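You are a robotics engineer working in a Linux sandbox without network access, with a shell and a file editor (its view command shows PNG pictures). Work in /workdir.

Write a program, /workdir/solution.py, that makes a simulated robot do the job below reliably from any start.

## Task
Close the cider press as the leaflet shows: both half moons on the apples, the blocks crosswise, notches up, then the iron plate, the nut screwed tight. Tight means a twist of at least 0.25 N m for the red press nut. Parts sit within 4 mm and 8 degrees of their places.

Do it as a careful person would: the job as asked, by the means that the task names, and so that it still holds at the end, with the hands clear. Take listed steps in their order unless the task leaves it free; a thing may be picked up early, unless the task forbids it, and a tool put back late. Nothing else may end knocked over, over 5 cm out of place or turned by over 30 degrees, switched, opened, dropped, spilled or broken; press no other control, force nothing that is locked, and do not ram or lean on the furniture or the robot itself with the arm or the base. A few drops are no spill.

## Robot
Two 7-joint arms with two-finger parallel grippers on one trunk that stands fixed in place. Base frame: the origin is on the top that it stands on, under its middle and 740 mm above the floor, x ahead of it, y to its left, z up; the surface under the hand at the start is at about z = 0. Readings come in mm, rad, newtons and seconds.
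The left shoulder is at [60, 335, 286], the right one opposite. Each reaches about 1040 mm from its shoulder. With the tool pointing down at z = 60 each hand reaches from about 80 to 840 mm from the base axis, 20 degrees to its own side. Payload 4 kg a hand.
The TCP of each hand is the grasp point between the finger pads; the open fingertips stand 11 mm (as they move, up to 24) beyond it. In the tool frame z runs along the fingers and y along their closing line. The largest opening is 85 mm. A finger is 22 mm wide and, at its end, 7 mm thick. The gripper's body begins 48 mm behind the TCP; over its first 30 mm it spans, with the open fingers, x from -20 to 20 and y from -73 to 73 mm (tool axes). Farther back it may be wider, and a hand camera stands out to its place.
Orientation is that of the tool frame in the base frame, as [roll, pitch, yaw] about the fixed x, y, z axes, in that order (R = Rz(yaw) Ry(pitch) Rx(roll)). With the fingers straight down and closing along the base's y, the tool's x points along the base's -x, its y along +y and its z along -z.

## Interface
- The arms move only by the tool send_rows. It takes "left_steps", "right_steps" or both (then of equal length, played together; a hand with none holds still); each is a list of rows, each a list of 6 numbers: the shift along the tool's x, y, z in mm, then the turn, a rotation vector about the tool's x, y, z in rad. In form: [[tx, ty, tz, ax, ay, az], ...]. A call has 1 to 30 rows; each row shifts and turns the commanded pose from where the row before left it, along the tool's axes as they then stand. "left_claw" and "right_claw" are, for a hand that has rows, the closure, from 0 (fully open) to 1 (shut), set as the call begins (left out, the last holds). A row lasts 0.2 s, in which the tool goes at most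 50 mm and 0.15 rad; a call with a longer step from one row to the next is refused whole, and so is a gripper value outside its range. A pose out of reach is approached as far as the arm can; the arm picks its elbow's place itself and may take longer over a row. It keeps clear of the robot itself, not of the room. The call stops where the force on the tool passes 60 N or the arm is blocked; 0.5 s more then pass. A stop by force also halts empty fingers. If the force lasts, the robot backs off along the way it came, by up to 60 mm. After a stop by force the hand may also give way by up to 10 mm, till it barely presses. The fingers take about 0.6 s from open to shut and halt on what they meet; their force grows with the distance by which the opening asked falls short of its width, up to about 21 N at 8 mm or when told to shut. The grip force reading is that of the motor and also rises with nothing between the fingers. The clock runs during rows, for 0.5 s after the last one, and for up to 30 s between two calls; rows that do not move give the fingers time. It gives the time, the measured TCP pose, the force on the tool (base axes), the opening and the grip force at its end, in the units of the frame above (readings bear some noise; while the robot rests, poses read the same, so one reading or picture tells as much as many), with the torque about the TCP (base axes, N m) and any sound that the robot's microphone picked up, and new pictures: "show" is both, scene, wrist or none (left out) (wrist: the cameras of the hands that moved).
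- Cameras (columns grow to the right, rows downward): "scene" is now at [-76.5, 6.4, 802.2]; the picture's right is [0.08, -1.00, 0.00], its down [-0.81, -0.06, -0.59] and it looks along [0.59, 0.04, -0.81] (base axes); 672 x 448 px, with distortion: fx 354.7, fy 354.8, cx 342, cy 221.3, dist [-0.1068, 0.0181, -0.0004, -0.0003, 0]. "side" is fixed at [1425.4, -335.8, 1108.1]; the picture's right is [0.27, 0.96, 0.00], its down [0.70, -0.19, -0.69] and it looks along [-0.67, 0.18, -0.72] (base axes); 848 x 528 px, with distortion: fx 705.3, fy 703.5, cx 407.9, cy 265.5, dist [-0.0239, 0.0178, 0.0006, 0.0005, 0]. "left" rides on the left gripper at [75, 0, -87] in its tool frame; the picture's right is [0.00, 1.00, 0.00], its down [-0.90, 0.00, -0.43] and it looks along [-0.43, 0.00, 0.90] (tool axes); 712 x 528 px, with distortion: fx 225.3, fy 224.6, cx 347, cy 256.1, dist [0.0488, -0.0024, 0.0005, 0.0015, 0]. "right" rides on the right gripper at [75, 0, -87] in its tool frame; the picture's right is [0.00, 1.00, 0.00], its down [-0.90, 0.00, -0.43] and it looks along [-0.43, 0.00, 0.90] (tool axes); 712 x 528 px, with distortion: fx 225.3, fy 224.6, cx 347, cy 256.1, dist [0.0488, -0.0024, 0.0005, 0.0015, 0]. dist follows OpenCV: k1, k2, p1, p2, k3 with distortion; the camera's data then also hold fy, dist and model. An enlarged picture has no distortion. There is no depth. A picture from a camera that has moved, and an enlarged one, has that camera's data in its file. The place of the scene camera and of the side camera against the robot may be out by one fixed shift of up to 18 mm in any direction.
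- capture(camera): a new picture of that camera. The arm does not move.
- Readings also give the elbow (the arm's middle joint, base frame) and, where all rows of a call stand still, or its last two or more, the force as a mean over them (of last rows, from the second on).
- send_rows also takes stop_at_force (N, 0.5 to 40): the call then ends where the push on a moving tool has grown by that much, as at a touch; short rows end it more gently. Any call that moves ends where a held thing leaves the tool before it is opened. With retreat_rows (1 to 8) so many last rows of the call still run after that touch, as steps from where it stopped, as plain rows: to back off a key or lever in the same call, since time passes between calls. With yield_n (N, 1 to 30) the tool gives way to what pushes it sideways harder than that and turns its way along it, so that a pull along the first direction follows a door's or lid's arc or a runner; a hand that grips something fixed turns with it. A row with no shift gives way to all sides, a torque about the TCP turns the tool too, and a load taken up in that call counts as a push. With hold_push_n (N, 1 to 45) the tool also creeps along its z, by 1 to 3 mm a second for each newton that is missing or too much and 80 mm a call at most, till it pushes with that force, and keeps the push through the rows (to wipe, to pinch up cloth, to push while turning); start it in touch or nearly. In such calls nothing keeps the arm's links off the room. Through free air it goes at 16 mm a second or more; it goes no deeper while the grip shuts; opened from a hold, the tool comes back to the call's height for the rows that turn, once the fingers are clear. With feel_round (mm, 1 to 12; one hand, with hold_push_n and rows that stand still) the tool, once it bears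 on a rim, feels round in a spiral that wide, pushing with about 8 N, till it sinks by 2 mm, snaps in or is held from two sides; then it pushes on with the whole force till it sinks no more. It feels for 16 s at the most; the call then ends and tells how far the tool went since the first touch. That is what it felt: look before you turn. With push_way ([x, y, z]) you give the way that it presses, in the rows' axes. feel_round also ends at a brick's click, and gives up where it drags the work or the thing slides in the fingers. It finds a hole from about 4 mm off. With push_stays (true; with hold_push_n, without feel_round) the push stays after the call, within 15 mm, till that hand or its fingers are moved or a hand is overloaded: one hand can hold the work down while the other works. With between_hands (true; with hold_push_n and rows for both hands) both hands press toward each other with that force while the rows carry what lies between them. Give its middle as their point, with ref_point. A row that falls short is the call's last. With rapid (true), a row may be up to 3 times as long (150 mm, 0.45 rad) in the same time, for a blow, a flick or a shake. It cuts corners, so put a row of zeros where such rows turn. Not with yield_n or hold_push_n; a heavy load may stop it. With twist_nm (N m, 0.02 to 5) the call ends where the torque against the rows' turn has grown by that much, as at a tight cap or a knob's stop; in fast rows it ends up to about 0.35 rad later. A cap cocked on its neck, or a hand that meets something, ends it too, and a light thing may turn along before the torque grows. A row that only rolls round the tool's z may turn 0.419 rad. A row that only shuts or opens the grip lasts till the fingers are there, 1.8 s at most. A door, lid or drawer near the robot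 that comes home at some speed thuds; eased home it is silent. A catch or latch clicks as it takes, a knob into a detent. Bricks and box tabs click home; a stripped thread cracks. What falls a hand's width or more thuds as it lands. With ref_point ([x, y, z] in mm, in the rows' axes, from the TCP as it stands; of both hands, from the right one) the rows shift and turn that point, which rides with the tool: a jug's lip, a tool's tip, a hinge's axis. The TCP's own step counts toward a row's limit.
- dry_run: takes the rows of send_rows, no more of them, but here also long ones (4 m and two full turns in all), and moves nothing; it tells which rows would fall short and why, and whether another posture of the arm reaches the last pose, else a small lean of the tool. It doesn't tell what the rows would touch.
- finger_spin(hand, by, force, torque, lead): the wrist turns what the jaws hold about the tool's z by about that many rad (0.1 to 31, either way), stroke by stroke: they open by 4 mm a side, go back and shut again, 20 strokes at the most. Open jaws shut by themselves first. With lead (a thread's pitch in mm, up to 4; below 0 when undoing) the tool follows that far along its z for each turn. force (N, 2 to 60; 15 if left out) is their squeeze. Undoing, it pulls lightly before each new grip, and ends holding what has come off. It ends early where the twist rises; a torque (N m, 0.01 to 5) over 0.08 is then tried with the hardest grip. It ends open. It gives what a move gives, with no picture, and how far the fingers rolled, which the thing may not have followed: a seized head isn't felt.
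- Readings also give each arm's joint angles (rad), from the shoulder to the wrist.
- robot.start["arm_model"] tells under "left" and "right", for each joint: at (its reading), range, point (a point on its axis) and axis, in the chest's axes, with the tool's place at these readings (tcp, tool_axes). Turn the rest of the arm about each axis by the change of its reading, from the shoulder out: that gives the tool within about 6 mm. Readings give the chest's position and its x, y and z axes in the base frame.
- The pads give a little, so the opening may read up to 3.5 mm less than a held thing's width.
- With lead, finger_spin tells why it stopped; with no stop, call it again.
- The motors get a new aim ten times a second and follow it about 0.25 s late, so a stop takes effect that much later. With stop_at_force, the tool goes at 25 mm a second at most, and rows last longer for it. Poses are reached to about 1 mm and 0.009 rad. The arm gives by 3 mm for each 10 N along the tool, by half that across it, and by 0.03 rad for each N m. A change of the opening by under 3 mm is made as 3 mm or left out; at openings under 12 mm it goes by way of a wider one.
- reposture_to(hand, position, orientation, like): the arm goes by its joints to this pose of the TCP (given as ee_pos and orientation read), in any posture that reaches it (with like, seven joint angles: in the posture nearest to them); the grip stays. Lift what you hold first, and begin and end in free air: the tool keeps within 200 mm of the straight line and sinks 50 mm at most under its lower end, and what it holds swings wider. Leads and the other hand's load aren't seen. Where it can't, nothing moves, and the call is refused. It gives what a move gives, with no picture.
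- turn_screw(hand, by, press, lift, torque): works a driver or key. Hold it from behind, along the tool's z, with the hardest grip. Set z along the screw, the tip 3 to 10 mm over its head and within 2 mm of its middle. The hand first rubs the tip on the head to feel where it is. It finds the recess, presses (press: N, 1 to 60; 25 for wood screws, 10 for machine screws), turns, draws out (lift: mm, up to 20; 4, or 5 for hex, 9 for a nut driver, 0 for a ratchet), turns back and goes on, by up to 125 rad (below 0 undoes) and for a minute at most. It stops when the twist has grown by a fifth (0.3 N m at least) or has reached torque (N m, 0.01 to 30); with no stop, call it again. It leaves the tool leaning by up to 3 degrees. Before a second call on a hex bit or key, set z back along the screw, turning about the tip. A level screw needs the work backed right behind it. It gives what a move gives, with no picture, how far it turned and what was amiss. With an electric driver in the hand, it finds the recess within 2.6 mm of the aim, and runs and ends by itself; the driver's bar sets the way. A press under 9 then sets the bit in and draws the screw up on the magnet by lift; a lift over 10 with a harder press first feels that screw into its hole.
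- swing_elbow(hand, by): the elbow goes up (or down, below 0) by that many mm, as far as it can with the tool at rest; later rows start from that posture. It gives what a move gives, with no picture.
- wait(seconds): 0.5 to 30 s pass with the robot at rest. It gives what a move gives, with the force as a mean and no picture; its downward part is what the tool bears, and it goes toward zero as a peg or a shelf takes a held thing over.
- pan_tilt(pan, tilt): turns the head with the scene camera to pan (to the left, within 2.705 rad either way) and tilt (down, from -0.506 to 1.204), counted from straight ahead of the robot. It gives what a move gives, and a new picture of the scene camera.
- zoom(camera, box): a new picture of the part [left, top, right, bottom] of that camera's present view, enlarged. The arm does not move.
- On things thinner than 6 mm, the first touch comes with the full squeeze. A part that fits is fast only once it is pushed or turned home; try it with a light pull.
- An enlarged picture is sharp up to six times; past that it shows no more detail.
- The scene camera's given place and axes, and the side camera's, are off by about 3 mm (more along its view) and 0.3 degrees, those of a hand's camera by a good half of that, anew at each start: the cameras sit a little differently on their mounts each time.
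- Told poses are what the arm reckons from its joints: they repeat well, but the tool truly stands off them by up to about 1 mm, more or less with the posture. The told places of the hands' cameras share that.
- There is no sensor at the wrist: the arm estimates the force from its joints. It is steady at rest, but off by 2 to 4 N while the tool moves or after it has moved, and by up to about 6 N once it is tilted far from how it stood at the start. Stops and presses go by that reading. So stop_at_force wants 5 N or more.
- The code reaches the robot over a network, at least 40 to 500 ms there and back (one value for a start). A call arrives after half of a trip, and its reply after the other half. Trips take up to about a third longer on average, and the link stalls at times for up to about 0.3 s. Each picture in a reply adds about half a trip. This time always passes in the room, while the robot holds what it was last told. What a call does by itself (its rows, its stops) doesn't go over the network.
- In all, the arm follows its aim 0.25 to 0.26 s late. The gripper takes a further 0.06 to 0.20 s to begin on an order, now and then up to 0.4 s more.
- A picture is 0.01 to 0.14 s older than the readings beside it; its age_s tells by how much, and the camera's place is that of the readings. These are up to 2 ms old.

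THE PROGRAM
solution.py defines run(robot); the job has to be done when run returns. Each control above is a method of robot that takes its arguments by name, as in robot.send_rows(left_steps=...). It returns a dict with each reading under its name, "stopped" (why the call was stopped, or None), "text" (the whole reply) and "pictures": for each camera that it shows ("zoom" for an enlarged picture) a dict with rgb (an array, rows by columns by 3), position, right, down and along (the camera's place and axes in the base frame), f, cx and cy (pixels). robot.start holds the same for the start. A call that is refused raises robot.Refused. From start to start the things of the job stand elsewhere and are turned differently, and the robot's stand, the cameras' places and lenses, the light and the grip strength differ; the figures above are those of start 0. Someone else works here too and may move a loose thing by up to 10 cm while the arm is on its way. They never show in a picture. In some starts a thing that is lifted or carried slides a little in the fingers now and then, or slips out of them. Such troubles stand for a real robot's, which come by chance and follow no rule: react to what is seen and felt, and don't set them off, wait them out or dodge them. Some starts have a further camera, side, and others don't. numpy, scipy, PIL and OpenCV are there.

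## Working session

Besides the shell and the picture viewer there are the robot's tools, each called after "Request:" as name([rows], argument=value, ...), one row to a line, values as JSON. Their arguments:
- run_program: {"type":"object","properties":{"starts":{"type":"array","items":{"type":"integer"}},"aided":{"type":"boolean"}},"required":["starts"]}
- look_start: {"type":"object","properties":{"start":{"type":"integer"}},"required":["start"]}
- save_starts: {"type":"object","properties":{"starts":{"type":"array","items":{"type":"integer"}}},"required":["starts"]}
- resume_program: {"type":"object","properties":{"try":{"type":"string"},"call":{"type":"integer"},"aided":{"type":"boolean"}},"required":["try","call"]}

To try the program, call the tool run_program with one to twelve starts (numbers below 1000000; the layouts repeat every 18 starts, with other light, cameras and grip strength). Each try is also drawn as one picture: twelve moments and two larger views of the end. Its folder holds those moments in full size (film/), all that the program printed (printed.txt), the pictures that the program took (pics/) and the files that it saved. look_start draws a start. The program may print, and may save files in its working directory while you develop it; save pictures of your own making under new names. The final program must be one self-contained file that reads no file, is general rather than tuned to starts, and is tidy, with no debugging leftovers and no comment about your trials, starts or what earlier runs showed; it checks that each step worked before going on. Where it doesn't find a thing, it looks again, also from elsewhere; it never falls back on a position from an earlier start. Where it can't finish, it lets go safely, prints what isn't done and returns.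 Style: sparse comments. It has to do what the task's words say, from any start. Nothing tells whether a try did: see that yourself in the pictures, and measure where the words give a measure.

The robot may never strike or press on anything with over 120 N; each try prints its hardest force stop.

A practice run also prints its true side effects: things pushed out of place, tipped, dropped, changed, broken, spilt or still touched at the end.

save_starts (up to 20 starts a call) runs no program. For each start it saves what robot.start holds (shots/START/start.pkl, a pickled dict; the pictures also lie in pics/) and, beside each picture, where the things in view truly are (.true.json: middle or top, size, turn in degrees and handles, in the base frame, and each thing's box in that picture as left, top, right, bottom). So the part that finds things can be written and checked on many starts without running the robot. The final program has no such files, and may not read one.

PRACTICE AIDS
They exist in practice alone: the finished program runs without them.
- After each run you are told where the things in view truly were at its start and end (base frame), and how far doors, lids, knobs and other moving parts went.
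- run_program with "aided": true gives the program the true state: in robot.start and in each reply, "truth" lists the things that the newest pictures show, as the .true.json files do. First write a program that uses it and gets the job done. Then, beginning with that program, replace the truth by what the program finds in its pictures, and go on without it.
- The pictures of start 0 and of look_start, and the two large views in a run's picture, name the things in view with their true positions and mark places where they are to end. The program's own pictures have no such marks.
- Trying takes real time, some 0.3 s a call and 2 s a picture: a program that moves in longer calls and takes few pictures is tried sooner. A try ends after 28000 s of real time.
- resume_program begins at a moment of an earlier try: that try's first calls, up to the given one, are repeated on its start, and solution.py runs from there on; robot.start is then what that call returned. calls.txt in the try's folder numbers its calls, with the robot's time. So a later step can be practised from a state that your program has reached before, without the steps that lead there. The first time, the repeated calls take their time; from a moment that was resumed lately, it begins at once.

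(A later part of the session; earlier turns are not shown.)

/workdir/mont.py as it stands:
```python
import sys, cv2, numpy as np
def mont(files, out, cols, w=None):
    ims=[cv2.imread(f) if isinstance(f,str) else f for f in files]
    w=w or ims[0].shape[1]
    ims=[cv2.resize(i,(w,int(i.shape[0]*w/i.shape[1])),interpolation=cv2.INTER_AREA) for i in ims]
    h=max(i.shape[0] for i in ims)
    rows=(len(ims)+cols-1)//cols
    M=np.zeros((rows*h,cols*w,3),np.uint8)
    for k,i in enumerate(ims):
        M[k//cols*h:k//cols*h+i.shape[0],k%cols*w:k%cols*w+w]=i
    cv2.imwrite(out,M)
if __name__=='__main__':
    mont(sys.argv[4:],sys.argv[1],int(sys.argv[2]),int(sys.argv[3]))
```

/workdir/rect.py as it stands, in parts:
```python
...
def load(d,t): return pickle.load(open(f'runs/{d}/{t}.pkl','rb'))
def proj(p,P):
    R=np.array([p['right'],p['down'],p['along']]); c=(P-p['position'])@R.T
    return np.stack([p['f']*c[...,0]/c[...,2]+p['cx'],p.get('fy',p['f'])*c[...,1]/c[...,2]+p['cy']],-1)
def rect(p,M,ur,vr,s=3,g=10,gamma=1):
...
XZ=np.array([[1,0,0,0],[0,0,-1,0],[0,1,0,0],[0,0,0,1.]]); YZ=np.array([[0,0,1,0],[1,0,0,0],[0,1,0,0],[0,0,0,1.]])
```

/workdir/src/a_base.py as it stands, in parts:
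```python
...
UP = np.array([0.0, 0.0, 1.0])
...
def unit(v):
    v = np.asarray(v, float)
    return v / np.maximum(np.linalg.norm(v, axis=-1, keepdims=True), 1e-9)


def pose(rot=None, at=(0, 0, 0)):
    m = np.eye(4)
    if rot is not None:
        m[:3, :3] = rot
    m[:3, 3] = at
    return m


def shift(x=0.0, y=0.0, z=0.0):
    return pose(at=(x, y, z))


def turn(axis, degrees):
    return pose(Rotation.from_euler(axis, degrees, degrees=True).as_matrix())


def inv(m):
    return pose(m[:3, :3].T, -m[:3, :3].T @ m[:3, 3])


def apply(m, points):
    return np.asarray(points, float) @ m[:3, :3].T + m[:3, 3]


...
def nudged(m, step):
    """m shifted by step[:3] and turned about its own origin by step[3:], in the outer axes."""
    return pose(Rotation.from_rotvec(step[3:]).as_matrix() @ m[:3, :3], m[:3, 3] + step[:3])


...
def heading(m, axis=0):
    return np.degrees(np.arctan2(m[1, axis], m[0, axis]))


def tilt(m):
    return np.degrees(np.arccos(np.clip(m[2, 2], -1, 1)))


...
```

View /workdir/tmp/a.png

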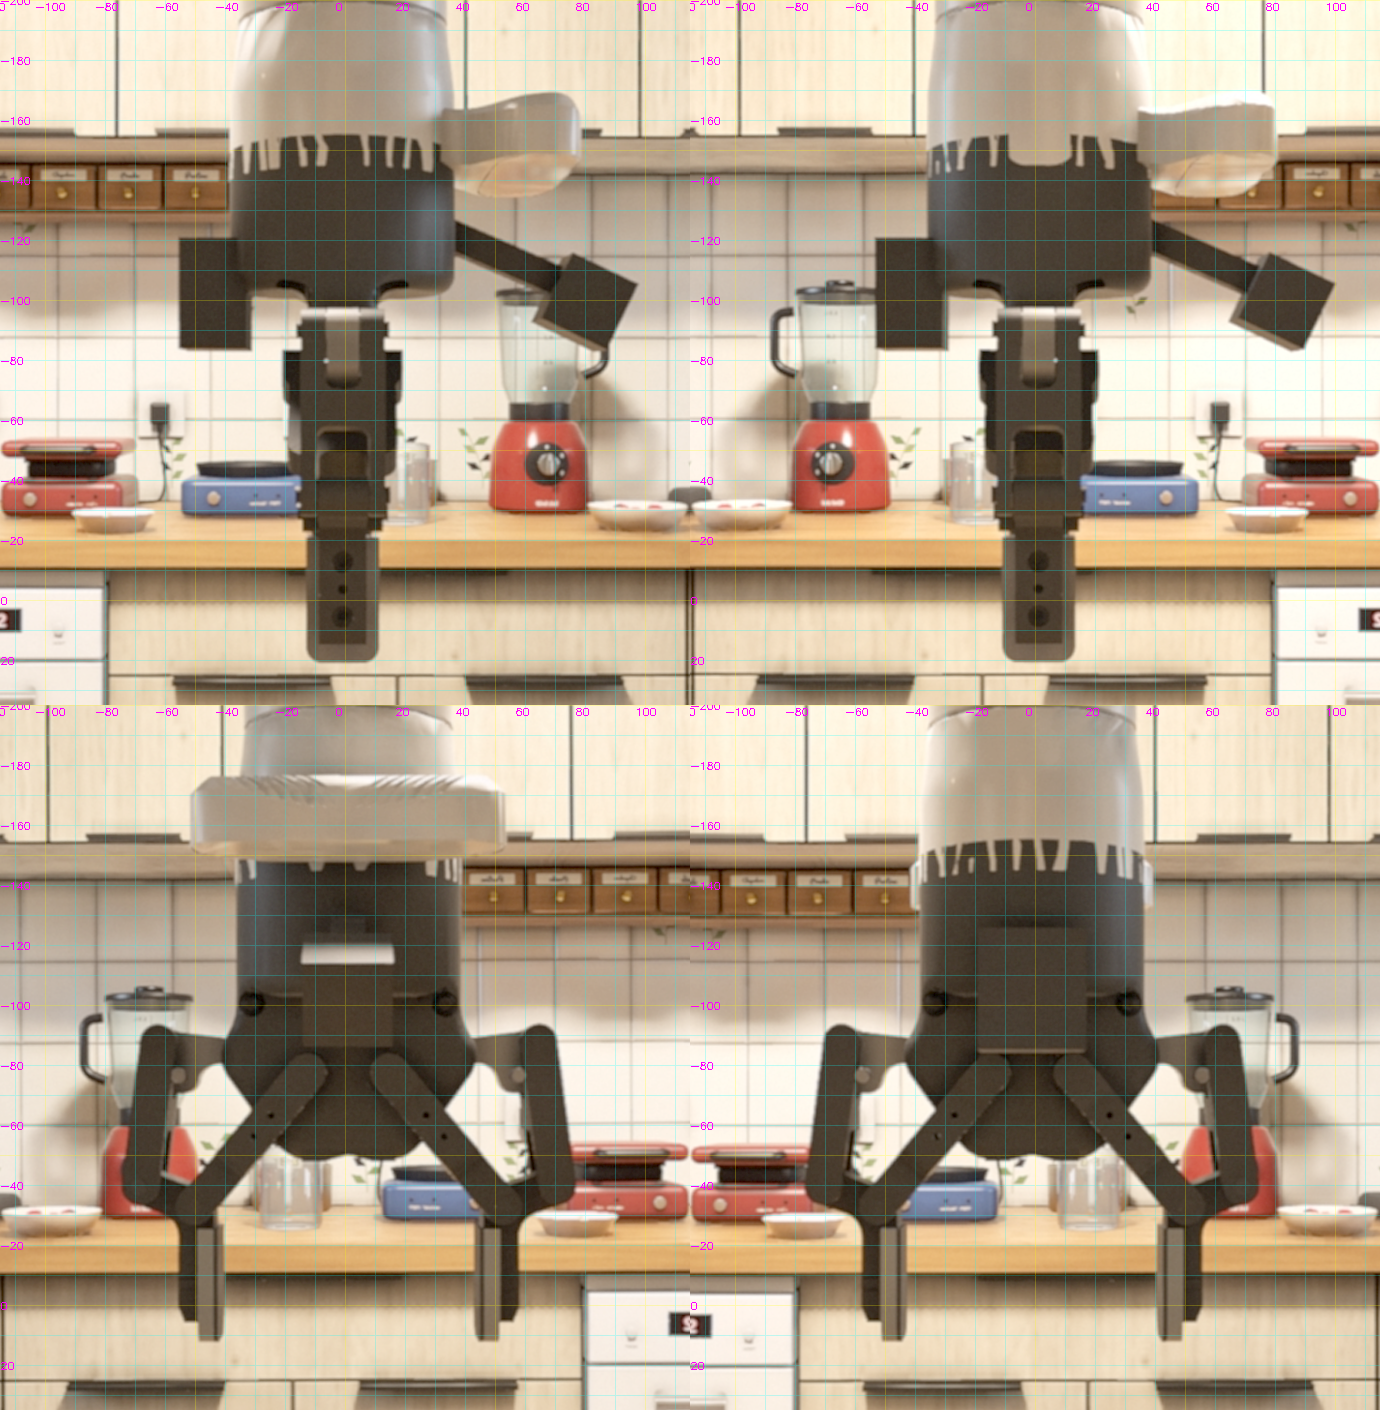

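View /workdir/tmp/b.png

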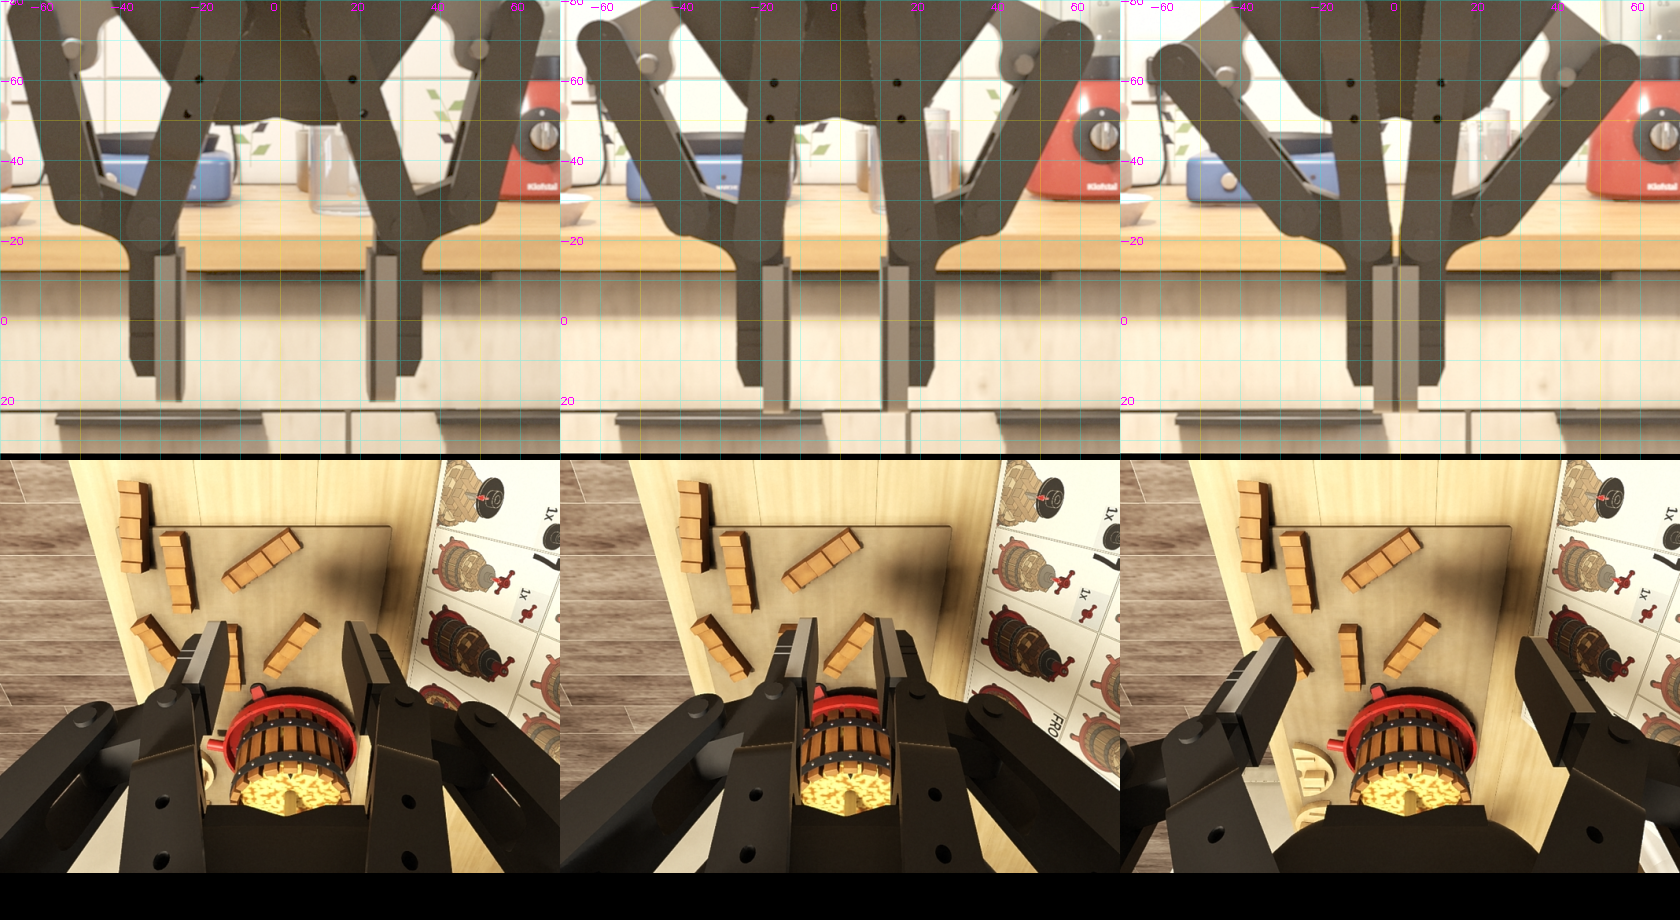

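```bash
cd /workdir; python3 - <<'E'
exec(open('/workdir/rect.py').read())
d='003_start8'
ims=[]
ims.append(rect(load(d,'moon0'),shift(675,439,24)@turn('z',-99),(-75,75),(-50,50),5,g=5))
ims.append(rect(load(d,'moon0'),shift(675,439,43)@turn('z',-99),(-75,75),(-50,50),5,g=5))
ims.append(rect(load(d,'blk0'),shift(615,-119,36)@turn('z',90),(-60,60),(-25,25),6,g=5))
ims.append(rect(load(d,'blk1'),shift(603,-119,12)@turn('z',90)@XZ,(-60,60),(-15,35),6,g=5))
ims.append(rect(load(d,'nut0'),shift(513,512,36)@turn('z',69),(-62,62),(-25,25),6,g=5))
ims.append(rect(load(d,'nut1'),shift(513,512,12)@turn('z',69)@XZ,(-62,62),(-15,35),6,g=5))
mont(ims,'tmp/a.png',2)
d='004_start8'
ims=[]
ims.append(rect(load('003_start8','pr0'),shift(484,170,140)@turn('z',90),(-115,115),(-115,115),3.3,g=10))
ims.append(rect(load(d,'pr1'),shift(484,170,0)@XZ,(-115,115),(40,270),3.3,g=10))
mont(ims,'tmp/b.png',2)
E
```

```text
(no output)
```

View /workdir/tmp/a.png

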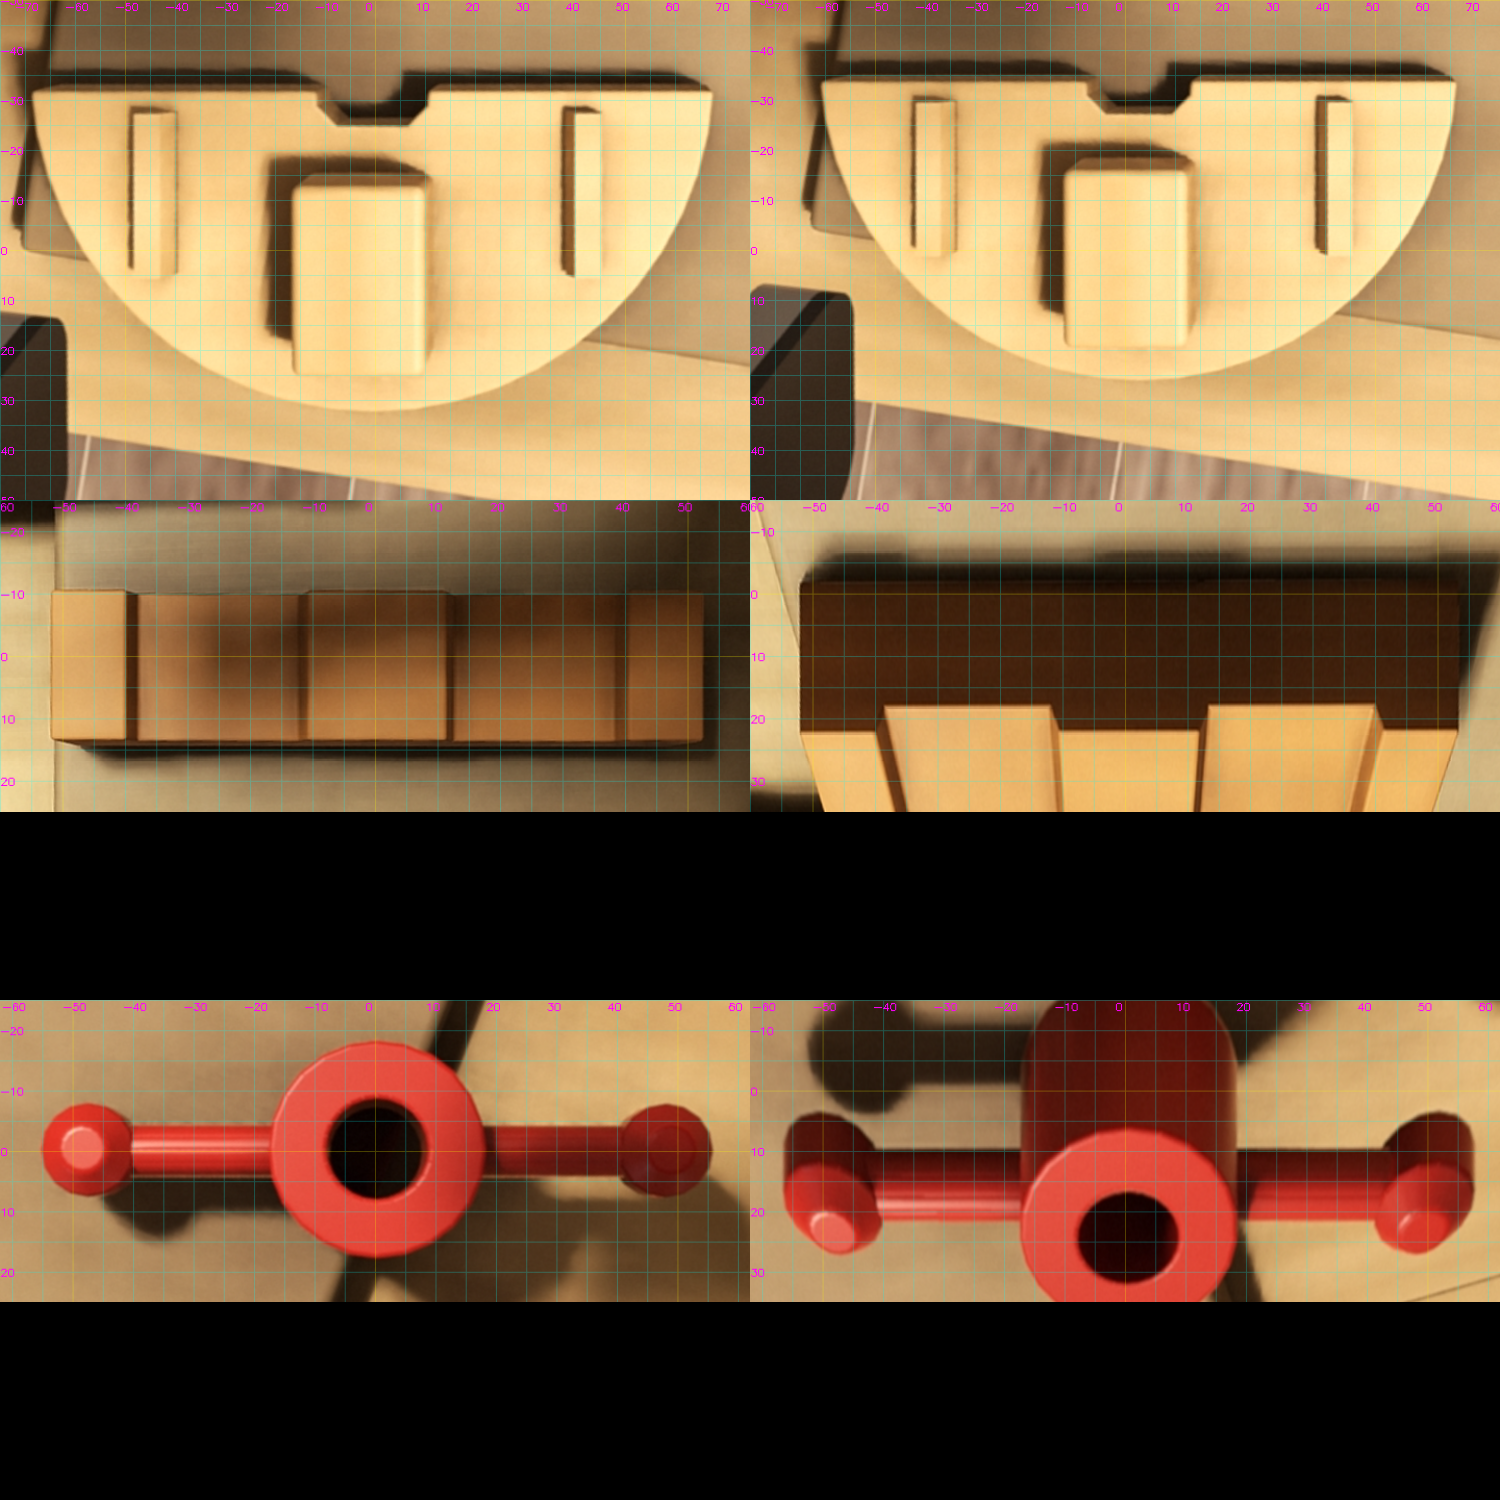

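View /workdir/tmp/b.png

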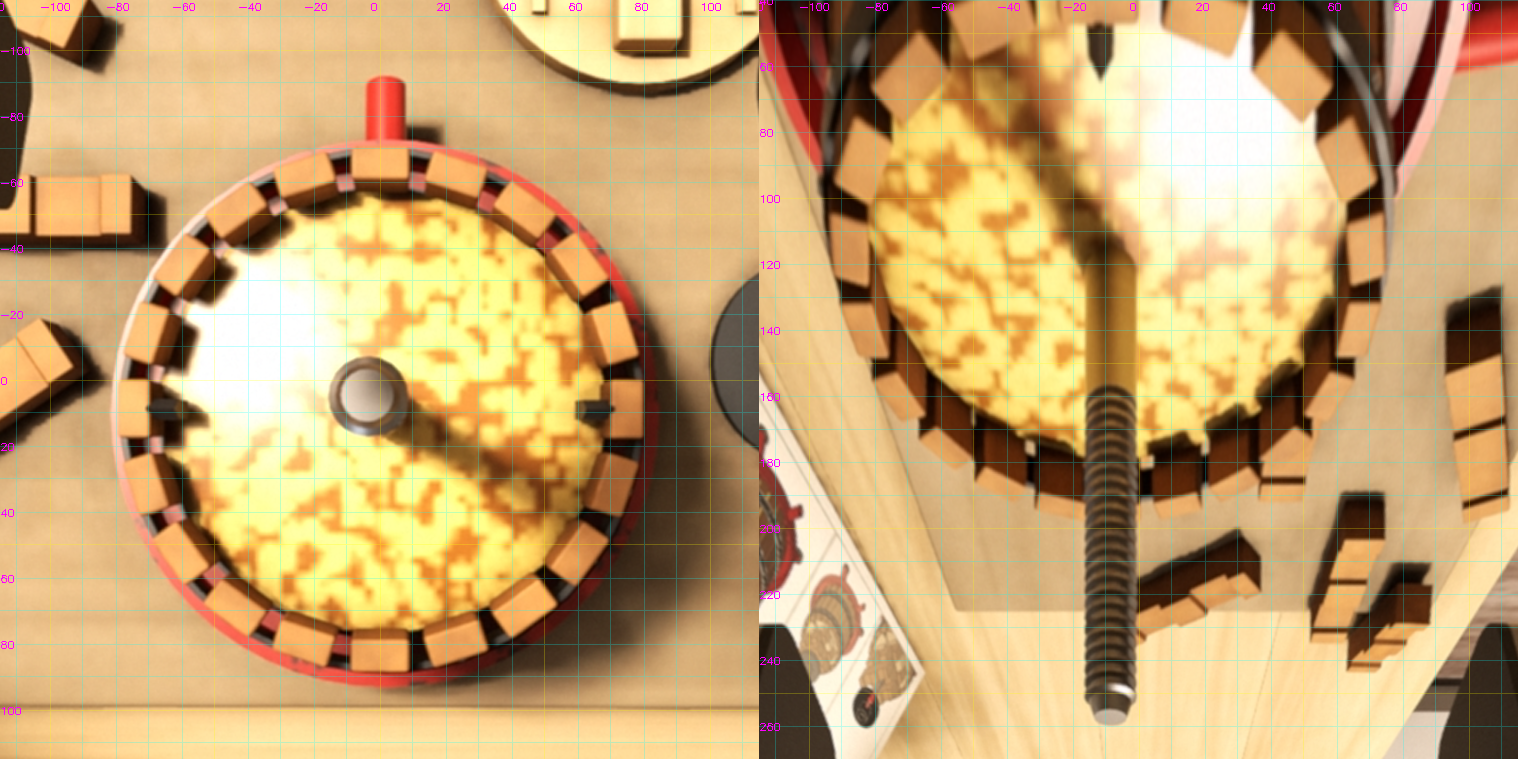

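```bash
cd /workdir; cat > src/b_shapes.py <<'E'
# ---------------------------------------------------------------- shapes

def box(x, y, z):
    return np.array(list(itertools.product(x, y, z)), float)


def ring(radius, z, x=0.0, count=24):
    a = np.linspace(0, 2 * np.pi, count, endpoint=False)
    return np.c_[x + radius * np.cos(a), radius * np.sin(a), np.full(count, float(z))]


def drum(radius, z0, z1, x=0.0, count=24):
    return np.vstack([ring(radius, z0, x, count), ring(radius, z1, x, count)])


def level(outline, z):
    return np.c_[outline, np.full(len(outline), float(z))]


class Shape:
    """A body made of convex solids, with the edges that a picture can show of it."""

    def __init__(self, spacing=2.5):
        self.spacing = spacing
        self.hulls, self.rods = [], []
        self.points, self.tangents = np.zeros((0, 3)), np.zeros((0, 3))
        self.skin = np.zeros((0, 3))

    def solid(self, corners, grain=7.0):
        hull = ConvexHull(corners)
        planes = np.unique(hull.equations.round(4), axis=0)
        self.hulls.append((planes, corners[hull.vertices]))
        if grain:
            skin = [corners[hull.vertices]]
            for a, b, c in corners[hull.simplices]:
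                n = int(max(map(np.linalg.norm, (a - b, b - c, c - a))) / grain) + 1
                i, j = np.triu_indices(n + 1)
                skin.append((np.outer(i, a) + np.outer(j - i, b) + np.outer(n - j, c)) / n)
            skin = np.vstack(skin)
            first = np.unique((skin / grain).round(), axis=0, return_index=True)[1]
            self.skin = np.vstack([self.skin, corners[hull.vertices], skin[first]])

    def edge(self, line, closed=False):
        line = np.array([*line, line[0]] if closed else line, float)
        for a, b in zip(line, line[1:]):
            n = max(1, int(np.linalg.norm(b - a) / self.spacing))
            self.points = np.vstack([self.points, a + np.outer((np.arange(n) + 0.5) / n, b - a)])
            self.tangents = np.vstack([self.tangents, np.tile(unit(b - a), (n, 1))])

    def circle(self, radius, z, x=0.0):
        rim = ring(radius, z, x, int(2 * np.pi * radius / self.spacing) + 4)
        self.points = np.vstack([self.points, rim])
        self.tangents = np.vstack([self.tangents, unit(np.cross(UP, rim - (x, 0, z)))])

    def prism(self, bottom, top, foot=True, upright=True):
        self.solid(np.vstack([bottom, top]))
        self.edge(top, closed=True)
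        if foot:
            self.edge(bottom, closed=True)
        if upright:
            for pair in zip(bottom, top):
                self.edge(pair)

    def rod(self, a, b, radius):
        a, b = np.array(a, float), np.array(b, float)
        n = int(np.linalg.norm(b - a) / self.spacing)
        self.rods.append((a + np.outer((np.arange(n) + 0.5) / n, b - a), unit(b - a), radius))

    def edges(self, eye):
        """Edge points and their directions, with the outlines of round parts as seen from eye."""
        points, tangents = [self.points], [self.tangents]
        for axis, way, radius in self.rods:
            aside = radius * unit(np.cross(way, eye - axis))
            points += [axis + aside, axis - aside]
            tangents.append(np.tile(way, (2 * len(axis), 1)))
        return np.vstack(points), np.vstack(tangents)

    def hides(self, points, eye, margin=-0.4):
        hidden = np.zeros(len(points), bool)
        for planes, _ in self.hulls:
            near = points @ planes[:, :3].T + planes[:, 3] - margin
            far = planes[:, :3] @ eye + planes[:, 3] - margin
            cross = near / np.where(np.abs(near - far) < 1e-9, 1e-9, near - far)
            enter = np.where(near > 0, np.where(far > 0, 2, cross), 0).max(1)
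            leave = np.where((near <= 0) & (far > 0), cross, 1).min(1)
            hidden |= enter < leave
        return hidden


def rectangle(x0, x1, y0, y1):
    return np.array([(x0, y0), (x1, y0), (x1, y1), (x0, y1)], float)


def block_shape():
    s = Shape()
    half = [(11.7, 12), (13.2, 8), (38.8, 8), (40.3, 12), (52, 12), (52, -12)]
    profile = [(-x, z) for x, z in half[::-1]] + half
    for y in (-12, 12):
        s.edge([(x, y, z) for x, z in profile], closed=True)
    for x, z in profile:
        s.edge([(x, -12, z), (x, 12, z)])
    s.solid(box((-52, 52), (-12, 12), (-12, 8)))
    for x in ((-52, -40.3), (-11.7, 11.7), (40.3, 52)):
        s.solid(box(x, (-12, 12), (0, 12)))
    return s


def moon_shape():
    """Origin under the centre of the arc, the round side toward +y."""
    s = Shape()
    a = np.linspace(np.arcsin(4 / 68), np.pi - np.arcsin(4 / 68), 37)
    arc = 68 * np.c_[np.cos(a), np.sin(a)]
    notch = [(-11.2, 4), (-11.2, 7.2), (-7.3, 11), (7.3, 11), (11.2, 7.2), (11.2, 4)]
    for z in (0, 12):
        s.edge(level([*arc, *notch], z), closed=True)
    for x, y in (arc[0], arc[-1], notch[0], notch[-1]):
        s.edge([(x, y, 0), (x, y, 12)])
    wing = np.array([*arc[arc[:, 0] > 11], (11.2, 4)])
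    for outline in (wing, wing * (-1, 1), np.array([*arc[arc[:, 1] > 11], (-66, 11), (66, 11)])):
        s.solid(np.vstack([level(outline, 0), level(outline, 12)]))
    knob = rectangle(-12, 12, 19, 55)
    s.prism(level(knob, 11.9), level(knob, 30.6))
    for side in (-1, 1):
        s.prism(level(rectangle(39.5, 45.5, 8, 40) * (side, 1), 11.9),
                level(rectangle(41, 45.5, 8, 40) * (side, 1), 17), upright=False)
    return s


def plate_shape():
    s = Shape()
    s.solid(drum(45, 0, 8))
    s.solid(drum(18, 4, 26))
    for radius, z in ((45, 0), (45, 8), (18, 8), (18, 26), (9, 26)):
        s.circle(radius, z)
    s.rod((0, 0, 8), (0, 0, 26), 18)
    return s


def nut_shape():
    s = Shape(2.0)
    s.solid(drum(18, 0, 24))
    for radius, z in ((18, 0), (18, 24), (8.5, 24)):
        s.circle(radius, z)
    s.rod((0, 0, 0), (0, 0, 24), 18)
    for side in (-1, 1):
        s.solid(apply(shift(z=15) @ turn("y", 90 * side), drum(4.3, 10, 45, count=8)))
        s.rod((19 * side, 0, 15), (41 * side, 0, 15), 4.3)
        s.solid(np.vstack([drum(7.8, 11.5, 18.5, 49 * side, 12), drum(3.6, 7, 23, 49 * side, 12)]))
        for radius, z in ((7.8, 11.5), (7.8, 18.5), (3.6, 23)):
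            s.circle(radius, z, 49 * side)
    return s


BOARD_TOP, PULP, RIM, SPINDLE_TOP = 12.0, 124.0, 140.0, 257.0
BOARD = rectangle(-345, 345, -215, 125)


def press_shape():
    """Origin on the table under the spindle, the spout toward -y, the guide ribs along x."""
    s = Shape(4.0)
    for k in range(20):
        stave = [apply(turn("z", 18 * k), level(rectangle(70, 80, -9, 9), z)) for z in (45, RIM)]
        s.prism(*stave, foot=False, upright=False)
    for side in (-1, 1):
        s.solid(box((60 * side, 70 * side), (-3, 3), (PULP, RIM)))
    s.solid(drum(70, 45, PULP))
    s.solid(drum(104, 12, 52))
    s.solid(box((-8, 8), (-132, -90), (25, 48)))
    s.solid(np.vstack([drum(8, PULP, SPINDLE_TOP - 5, count=12), ring(5, SPINDLE_TOP, count=12)]))
    s.rod((0, 0, 150), (0, 0, SPINDLE_TOP - 6), 8)
    s.circle(5, SPINDLE_TOP)
    return s


def fingertip(gap):
    """How far the fingertips stand beyond the TCP."""
    return np.interp(gap, (0, 23, 36, 47, 65, 85), (23.4, 23.1, 22.0, 20.4, 16.8, 11))


def hand_shape(gap):
    s = Shape()
    y, tip = gap / 2, fingertip(gap)
    knuckle, elbow = np.interp(gap, (0, 24, 47, 85), (60, 65, 67, 73)), tip - 100
    for side in (-1, 1):
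        mirror = np.array([1, side, 1])
        s.solid(box((-11, 11), (y, y + 6.5), (tip - 38, tip)) * mirror, 4.0)
        s.solid(box((-7, 7), (y + 6, y + 13), (tip - 42, tip - 6.5)) * mirror, 5.0)
        s.solid(np.vstack([box((-17, 17), (y, y + 14), (tip - 38,)),
                           box((-20, 20), (5, 20), (-85,))]) * mirror)
        s.solid(np.vstack([box((-14, 14), (y + 10, y + 30), (tip - 44,)),
                           box((-14, 14), (knuckle - 25, knuckle), (elbow - 3, elbow + 12))]) * mirror)
    s.solid(np.vstack([box((-16, 16), (-22, 22), (-49,)), box((-16, 16), (-42, 42), (-80, -102))]))
    s.solid(drum(39, -200, -100, count=16), 10.0)
    s.solid(box((-55, -30), (-18, 18), (-121, -83)))
    lens = [(64, -94), (87, -83), (98, -105), (76, -116)]
    for outline, half in ((lens, 14), ([(37, -127), (37, -116), (72, -102), (75, -112)], 8)):
        s.solid(np.array([(x, side * half, z) for x, z in outline for side in (-1, 1)], float))
    s.solid(box((30, 77), (-47, 47), (-169, -138)), 10.0)
    return s


SHAPES = {"moon": moon_shape(), "block": block_shape(), "plate": plate_shape(), "nut": nut_shape(),
          "press": press_shape()}


E
cat > src/c_vision.py <<'E'
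# ---------------------------------------------------------------- seeing

class View:
    """A picture without distortion, with its camera's pose and what hides things in it."""

    def __init__(self, picture, offset=(0, 0, 0), screens=()):
        self.camera = pose(np.array([picture[k] for k in ("right", "down", "along")]).T,
                           np.add(picture["position"], offset))
        self.focal = np.array([picture["f"], picture.get("fy", picture["f"])])
        self.centre = np.array([picture["cx"], picture["cy"]])
        self.screens = list(screens)
        rgb = picture["rgb"]
        if "dist" in picture:
            lens = np.vstack([np.c_[np.diag(self.focal), self.centre], UP])
            rgb = cv2.undistort(rgb, lens, np.array(picture["dist"], float))
        self.rgb = rgb
        self.size = np.array(rgb.shape[1::-1])
        r, g, b = cv2.split(np.log(cv2.GaussianBlur(rgb.astype(np.float32), (0, 0), 0.9) + 14))
        self.tone = cv2.merge([0.4 * r + 0.45 * g + 0.15 * b, 2.2 * (r - g), 0.9 * (g - b)])

    @property
    def eye(self):
        return self.camera[:3, 3]

    def project(self, points):
        local = (points - self.eye) @ self.camera[:3, :3]
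        return local[..., :2] / np.maximum(local[..., 2:], 1.0) * self.focal + self.centre

    def ground(self, pixels, z):
        """Where the rays through these pixels come down to the height z."""
        flat = (np.asarray(pixels, float) - self.centre) / self.focal
        rays = np.concatenate([flat, np.ones_like(flat[..., :1])], -1) @ self.camera[:3, :3].T
        return self.eye + rays * (z - self.eye[2]) / np.minimum(rays[..., 2:], -1e-3)

    def scale(self, point):
        """Pixels for each mm at a point."""
        return self.focal[0] / max((point - self.eye) @ self.camera[:3, 2], 1.0)

    def sees(self, points, others=()):
        pixels = self.project(points)
        seen = ((pixels > 4) & (pixels < self.size - 5)).all(1)
        for shape, where in (*self.screens, *others):
            back = inv(where)
            seen[seen] = ~shape.hides(apply(back, points[seen]), apply(back, self.eye), 1.0)
        return seen

    def edges(self, shape, where, others=()):
        """The edge points of a shape that show, in its own frame, and their directions."""
        eye = apply(inv(where), self.eye)
        points, tangents = shape.edges(eye)
        across = np.linalg.norm(np.cross(tangents, unit(points - eye)), axis=1) > 0.25
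        shown = across & ~shape.hides(points, eye) & self.sees(apply(where, points), others)
        return points[shown], tangents[shown]

    def normals(self, points, tangents):
        pixels = self.project(points)
        along = unit(self.project(points + tangents) - pixels)
        return pixels, np.stack([-along[..., 1], along[..., 0]], -1)

    def steps(self, pixels, normals, reach):
        """Offsets across each edge, and how sharp a step in tone the picture has at them."""
        pitch = max(0.5, reach / 14)
        offsets = np.arange(-17, 18) * pitch
        along = normals[:, None, None, ::-1] * (1, -1) * np.linspace(-2, 2, 5)[:, None] * max(1, pitch)
        grid = pixels[:, None, None] + normals[:, None, None] * offsets[:, None, None] + along
        grid = grid.reshape(len(pixels), -1, 2).astype(np.float32)
        tone = cv2.remap(self.tone, grid, None, cv2.INTER_LINEAR, borderMode=cv2.BORDER_REPLICATE)
        tone = tone.reshape(len(pixels), len(offsets), 5, 3).mean(2)
        return offsets[2:-2], np.linalg.norm(tone[:, 4:] + tone[:, 3:-1] - tone[:, 1:-3] - tone[:, :-4], axis=2) / 2


class Match:
    """The steps in tone that one picture has near the edges of a shape."""

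    def __init__(self, view, shape, where, reach, others=()):
        self.view = view
        self.local, tangents = view.edges(shape, where, others)
        self.count = len(self.local)
        if not self.count:
            return
        points = apply(where, self.local)
        self.pixels, self.normals = view.normals(points, tangents @ where[:3, :3].T)
        self.scale = view.scale(points.mean(0))
        offsets, step = view.steps(self.pixels, self.normals, reach * self.scale)
        before, here, after = step[:, :-2], step[:, 1:-1], step[:, 2:]
        peak = (here > before) & (here >= after)
        top = 0.5 * (before - after) / np.minimum(before - 2 * here + after, -1e-6)
        self.offsets = (offsets[1:-1] + np.where(peak, top, 0) * (offsets[1] - offsets[0])) / self.scale
        self.strength = peak * here ** 2 / (here ** 2 + 0.06 ** 2 + 0.15 * step.max(1, keepdims=True) ** 2)

    def moved(self, where):
        """How far each edge point has gone across its edge at another pose, in mm."""
        return ((self.view.project(apply(where, self.local)) - self.pixels) * self.normals).sum(1) / self.scale

    def misses(self, where, width):
        """For each edge point the way to the step that suits it best, and how much that counts."""
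        miss = self.offsets - self.moved(where)[:, None]
        weight = self.strength / (1 + (miss / width) ** 2) ** 2
        best = np.arange(self.count), weight.argmax(1)
        return miss[best], weight[best]

    def slopes(self, where):
        base = self.moved(where)
        steps = np.diag([0.1, 0.1, 0.1, 0.002, 0.002, 0.002])
        return np.stack([(self.moved(nudged(where, s)) - base) / s.sum() for s in steps], 1)


def fit(shape, start, views, play, reaches=(5, 3, 1.5, 1), others=(), axes=np.eye(3)):
    """Fit a shape's edges to pictures. play: how far the pose may be off, in mm and degrees
    along and about the axes. Returns the pose and the share of its edges that were found."""
    basis = np.kron(np.eye(2), axes) * np.r_[play[:3], np.radians(play[3:])]
    where, gone, found = start, np.zeros(6), 0.0
    for reach in reaches:
        matches = [m for m in (Match(v, shape, where, reach, others) for v in views) if m.count]
        if sum(m.count for m in matches) < 25:
            return where, 0.0
        slopes = np.vstack([m.slopes(where) for m in matches]) @ basis
        for width in np.array([0.9, 0.6, 0.45, 0.35, 0.3]) * reach:
            miss, weight = map(np.concatenate, zip(*(m.misses(where, width) for m in matches)))
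            trust = slopes.T * weight / (20 * width ** 2)
            step = np.linalg.solve(trust @ slopes + np.eye(6), trust @ miss - gone)
            where, gone = nudged(where, basis @ step), gone + step
        found = np.concatenate([m.misses(where, max(0.8, 1.5 / m.scale))[1] for m in matches]).mean()
    return where, found


E
cat > dev.py <<'E'
import glob,pickle,json,time,sys,os
for _f in sorted(glob.glob('/workdir/src/[a-y]_*.py')): exec(compile(open(_f).read(),_f,'exec'))
from mont import mont
np.set_printoptions(precision=2,suppress=True,linewidth=170)
def load(d,t): return pickle.load(open(f'/workdir/runs/{d}/{t}.pkl','rb'))
def draw(view,items,im=None,col=(0,255,0)):
    im=view.rgb[...,::-1].copy() if im is None else im
    for shape,where in items:
        p,t=view.edges(shape,where)
        for u in view.project(apply(where,p)): cv2.circle(im,(int(u[0]*16),int(u[1]*16)),14,col,-1,cv2.LINE_AA,4)
    return im
def desc(m): return f'{m[:3,3]} yaw {heading(m):.1f} tilt {tilt(m):.1f}'
E
cat > t3.py <<'E'
from dev import *
d='003_start8'
print({k:(len(s.points),len(s.skin)) for k,s in SHAPES.items()}, len(hand_shape(30).skin))
ims=[]
for kind,w,tags in [('moon',shift(675,439,12)@turn('z',-99)@shift(0,-36),['moon0','moon1','moon2']),('block',shift(615,-119,24)@turn('z',90),['blk0','blk1','blk2']),('nut',shift(513,512,12)@turn('z',69),['nut0','nut1']),('plate',shift(498,352,12),['pl0','pl1']),('press',shift(475,170,0)@turn('z',90),['pr0','pr1','pr2'])]:
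    for t in tags:
        v=View(load(d,t)); t0=time.time()
        m,f=fit(SHAPES[kind],w,[v],(5,5,5,5,5,5)); print(kind,t,desc(m),m[:3,3]-w[:3,3],'%.2f'%f,'%.2fs'%(time.time()-t0))
        if t in('moon1','moon2','nut1','pl0','pr1','pr2'): ims.append(draw(v,[(SHAPES[kind],m)]))
mont(ims,'tmp/a.png',2)
E
python3 t3.py
```

```text
{'moon': (498, 902), 'block': (308, 380), 'plate': (358, 488), 'nut': (292, 364), 'press': (251, 6850)} 2448
moon moon0 [639.23 445.02  13.56] yaw -99.0 tilt 1.1 [-0.21  0.39  1.56] 0.60 0.02s
moon moon1 [639.98 445.23  13.15] yaw -99.2 tilt 0.6 [0.53 0.6  1.15] 0.57 0.02s
moon moon2 [639.78 445.    13.14] yaw -99.2 tilt 0.6 [0.33 0.37 1.14] 0.59 0.02s
block blk0 [ 613.47 -118.66   24.18] yaw 90.1 tilt 1.4 [-1.53  0.34  0.18] 0.73 0.01s
block blk1 [ 613.42 -118.27   23.83] yaw 89.5 tilt 0.9 [-1.58  0.73 -0.17] 0.70 0.01s
block blk2 [ 613.4  -119.2    23.78] yaw 90.1 tilt 0.4 [-1.6  -0.2  -0.22] 0.70 0.01s
nut nut0 [513.45 512.11  11.44] yaw 69.2 tilt 0.1 [ 0.45  0.11 -0.56] 0.70 0.01s
nut nut1 [513.79 512.26  11.75] yaw 68.9 tilt 0.7 [ 0.79  0.26 -0.25] 0.72 0.02s
plate pl0 [498.33 352.38  11.39] yaw 0.2 tilt 0.2 [ 0.33  0.38 -0.61] 0.55 0.01s
plate pl1 [498.68 352.34  11.47] yaw 0.1 tilt 0.1 [ 0.68  0.34 -0.53] 0.54 0.01s
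press pr0 [475.05 170.62  -1.23] yaw 90.1 tilt 0.2 [ 0.05  0.62 -1.23] 0.72 0.02s
press pr1 [474.99 170.83  -0.69] yaw 90.1 tilt 0.4 [-0.01  0.83 -0.69] 0.67 0.02s
press pr2 [475.32 170.21  -0.54] yaw 90.1 tilt 0.3 [ 0.32  0.21 -0.54] 0.66 0.02s
```

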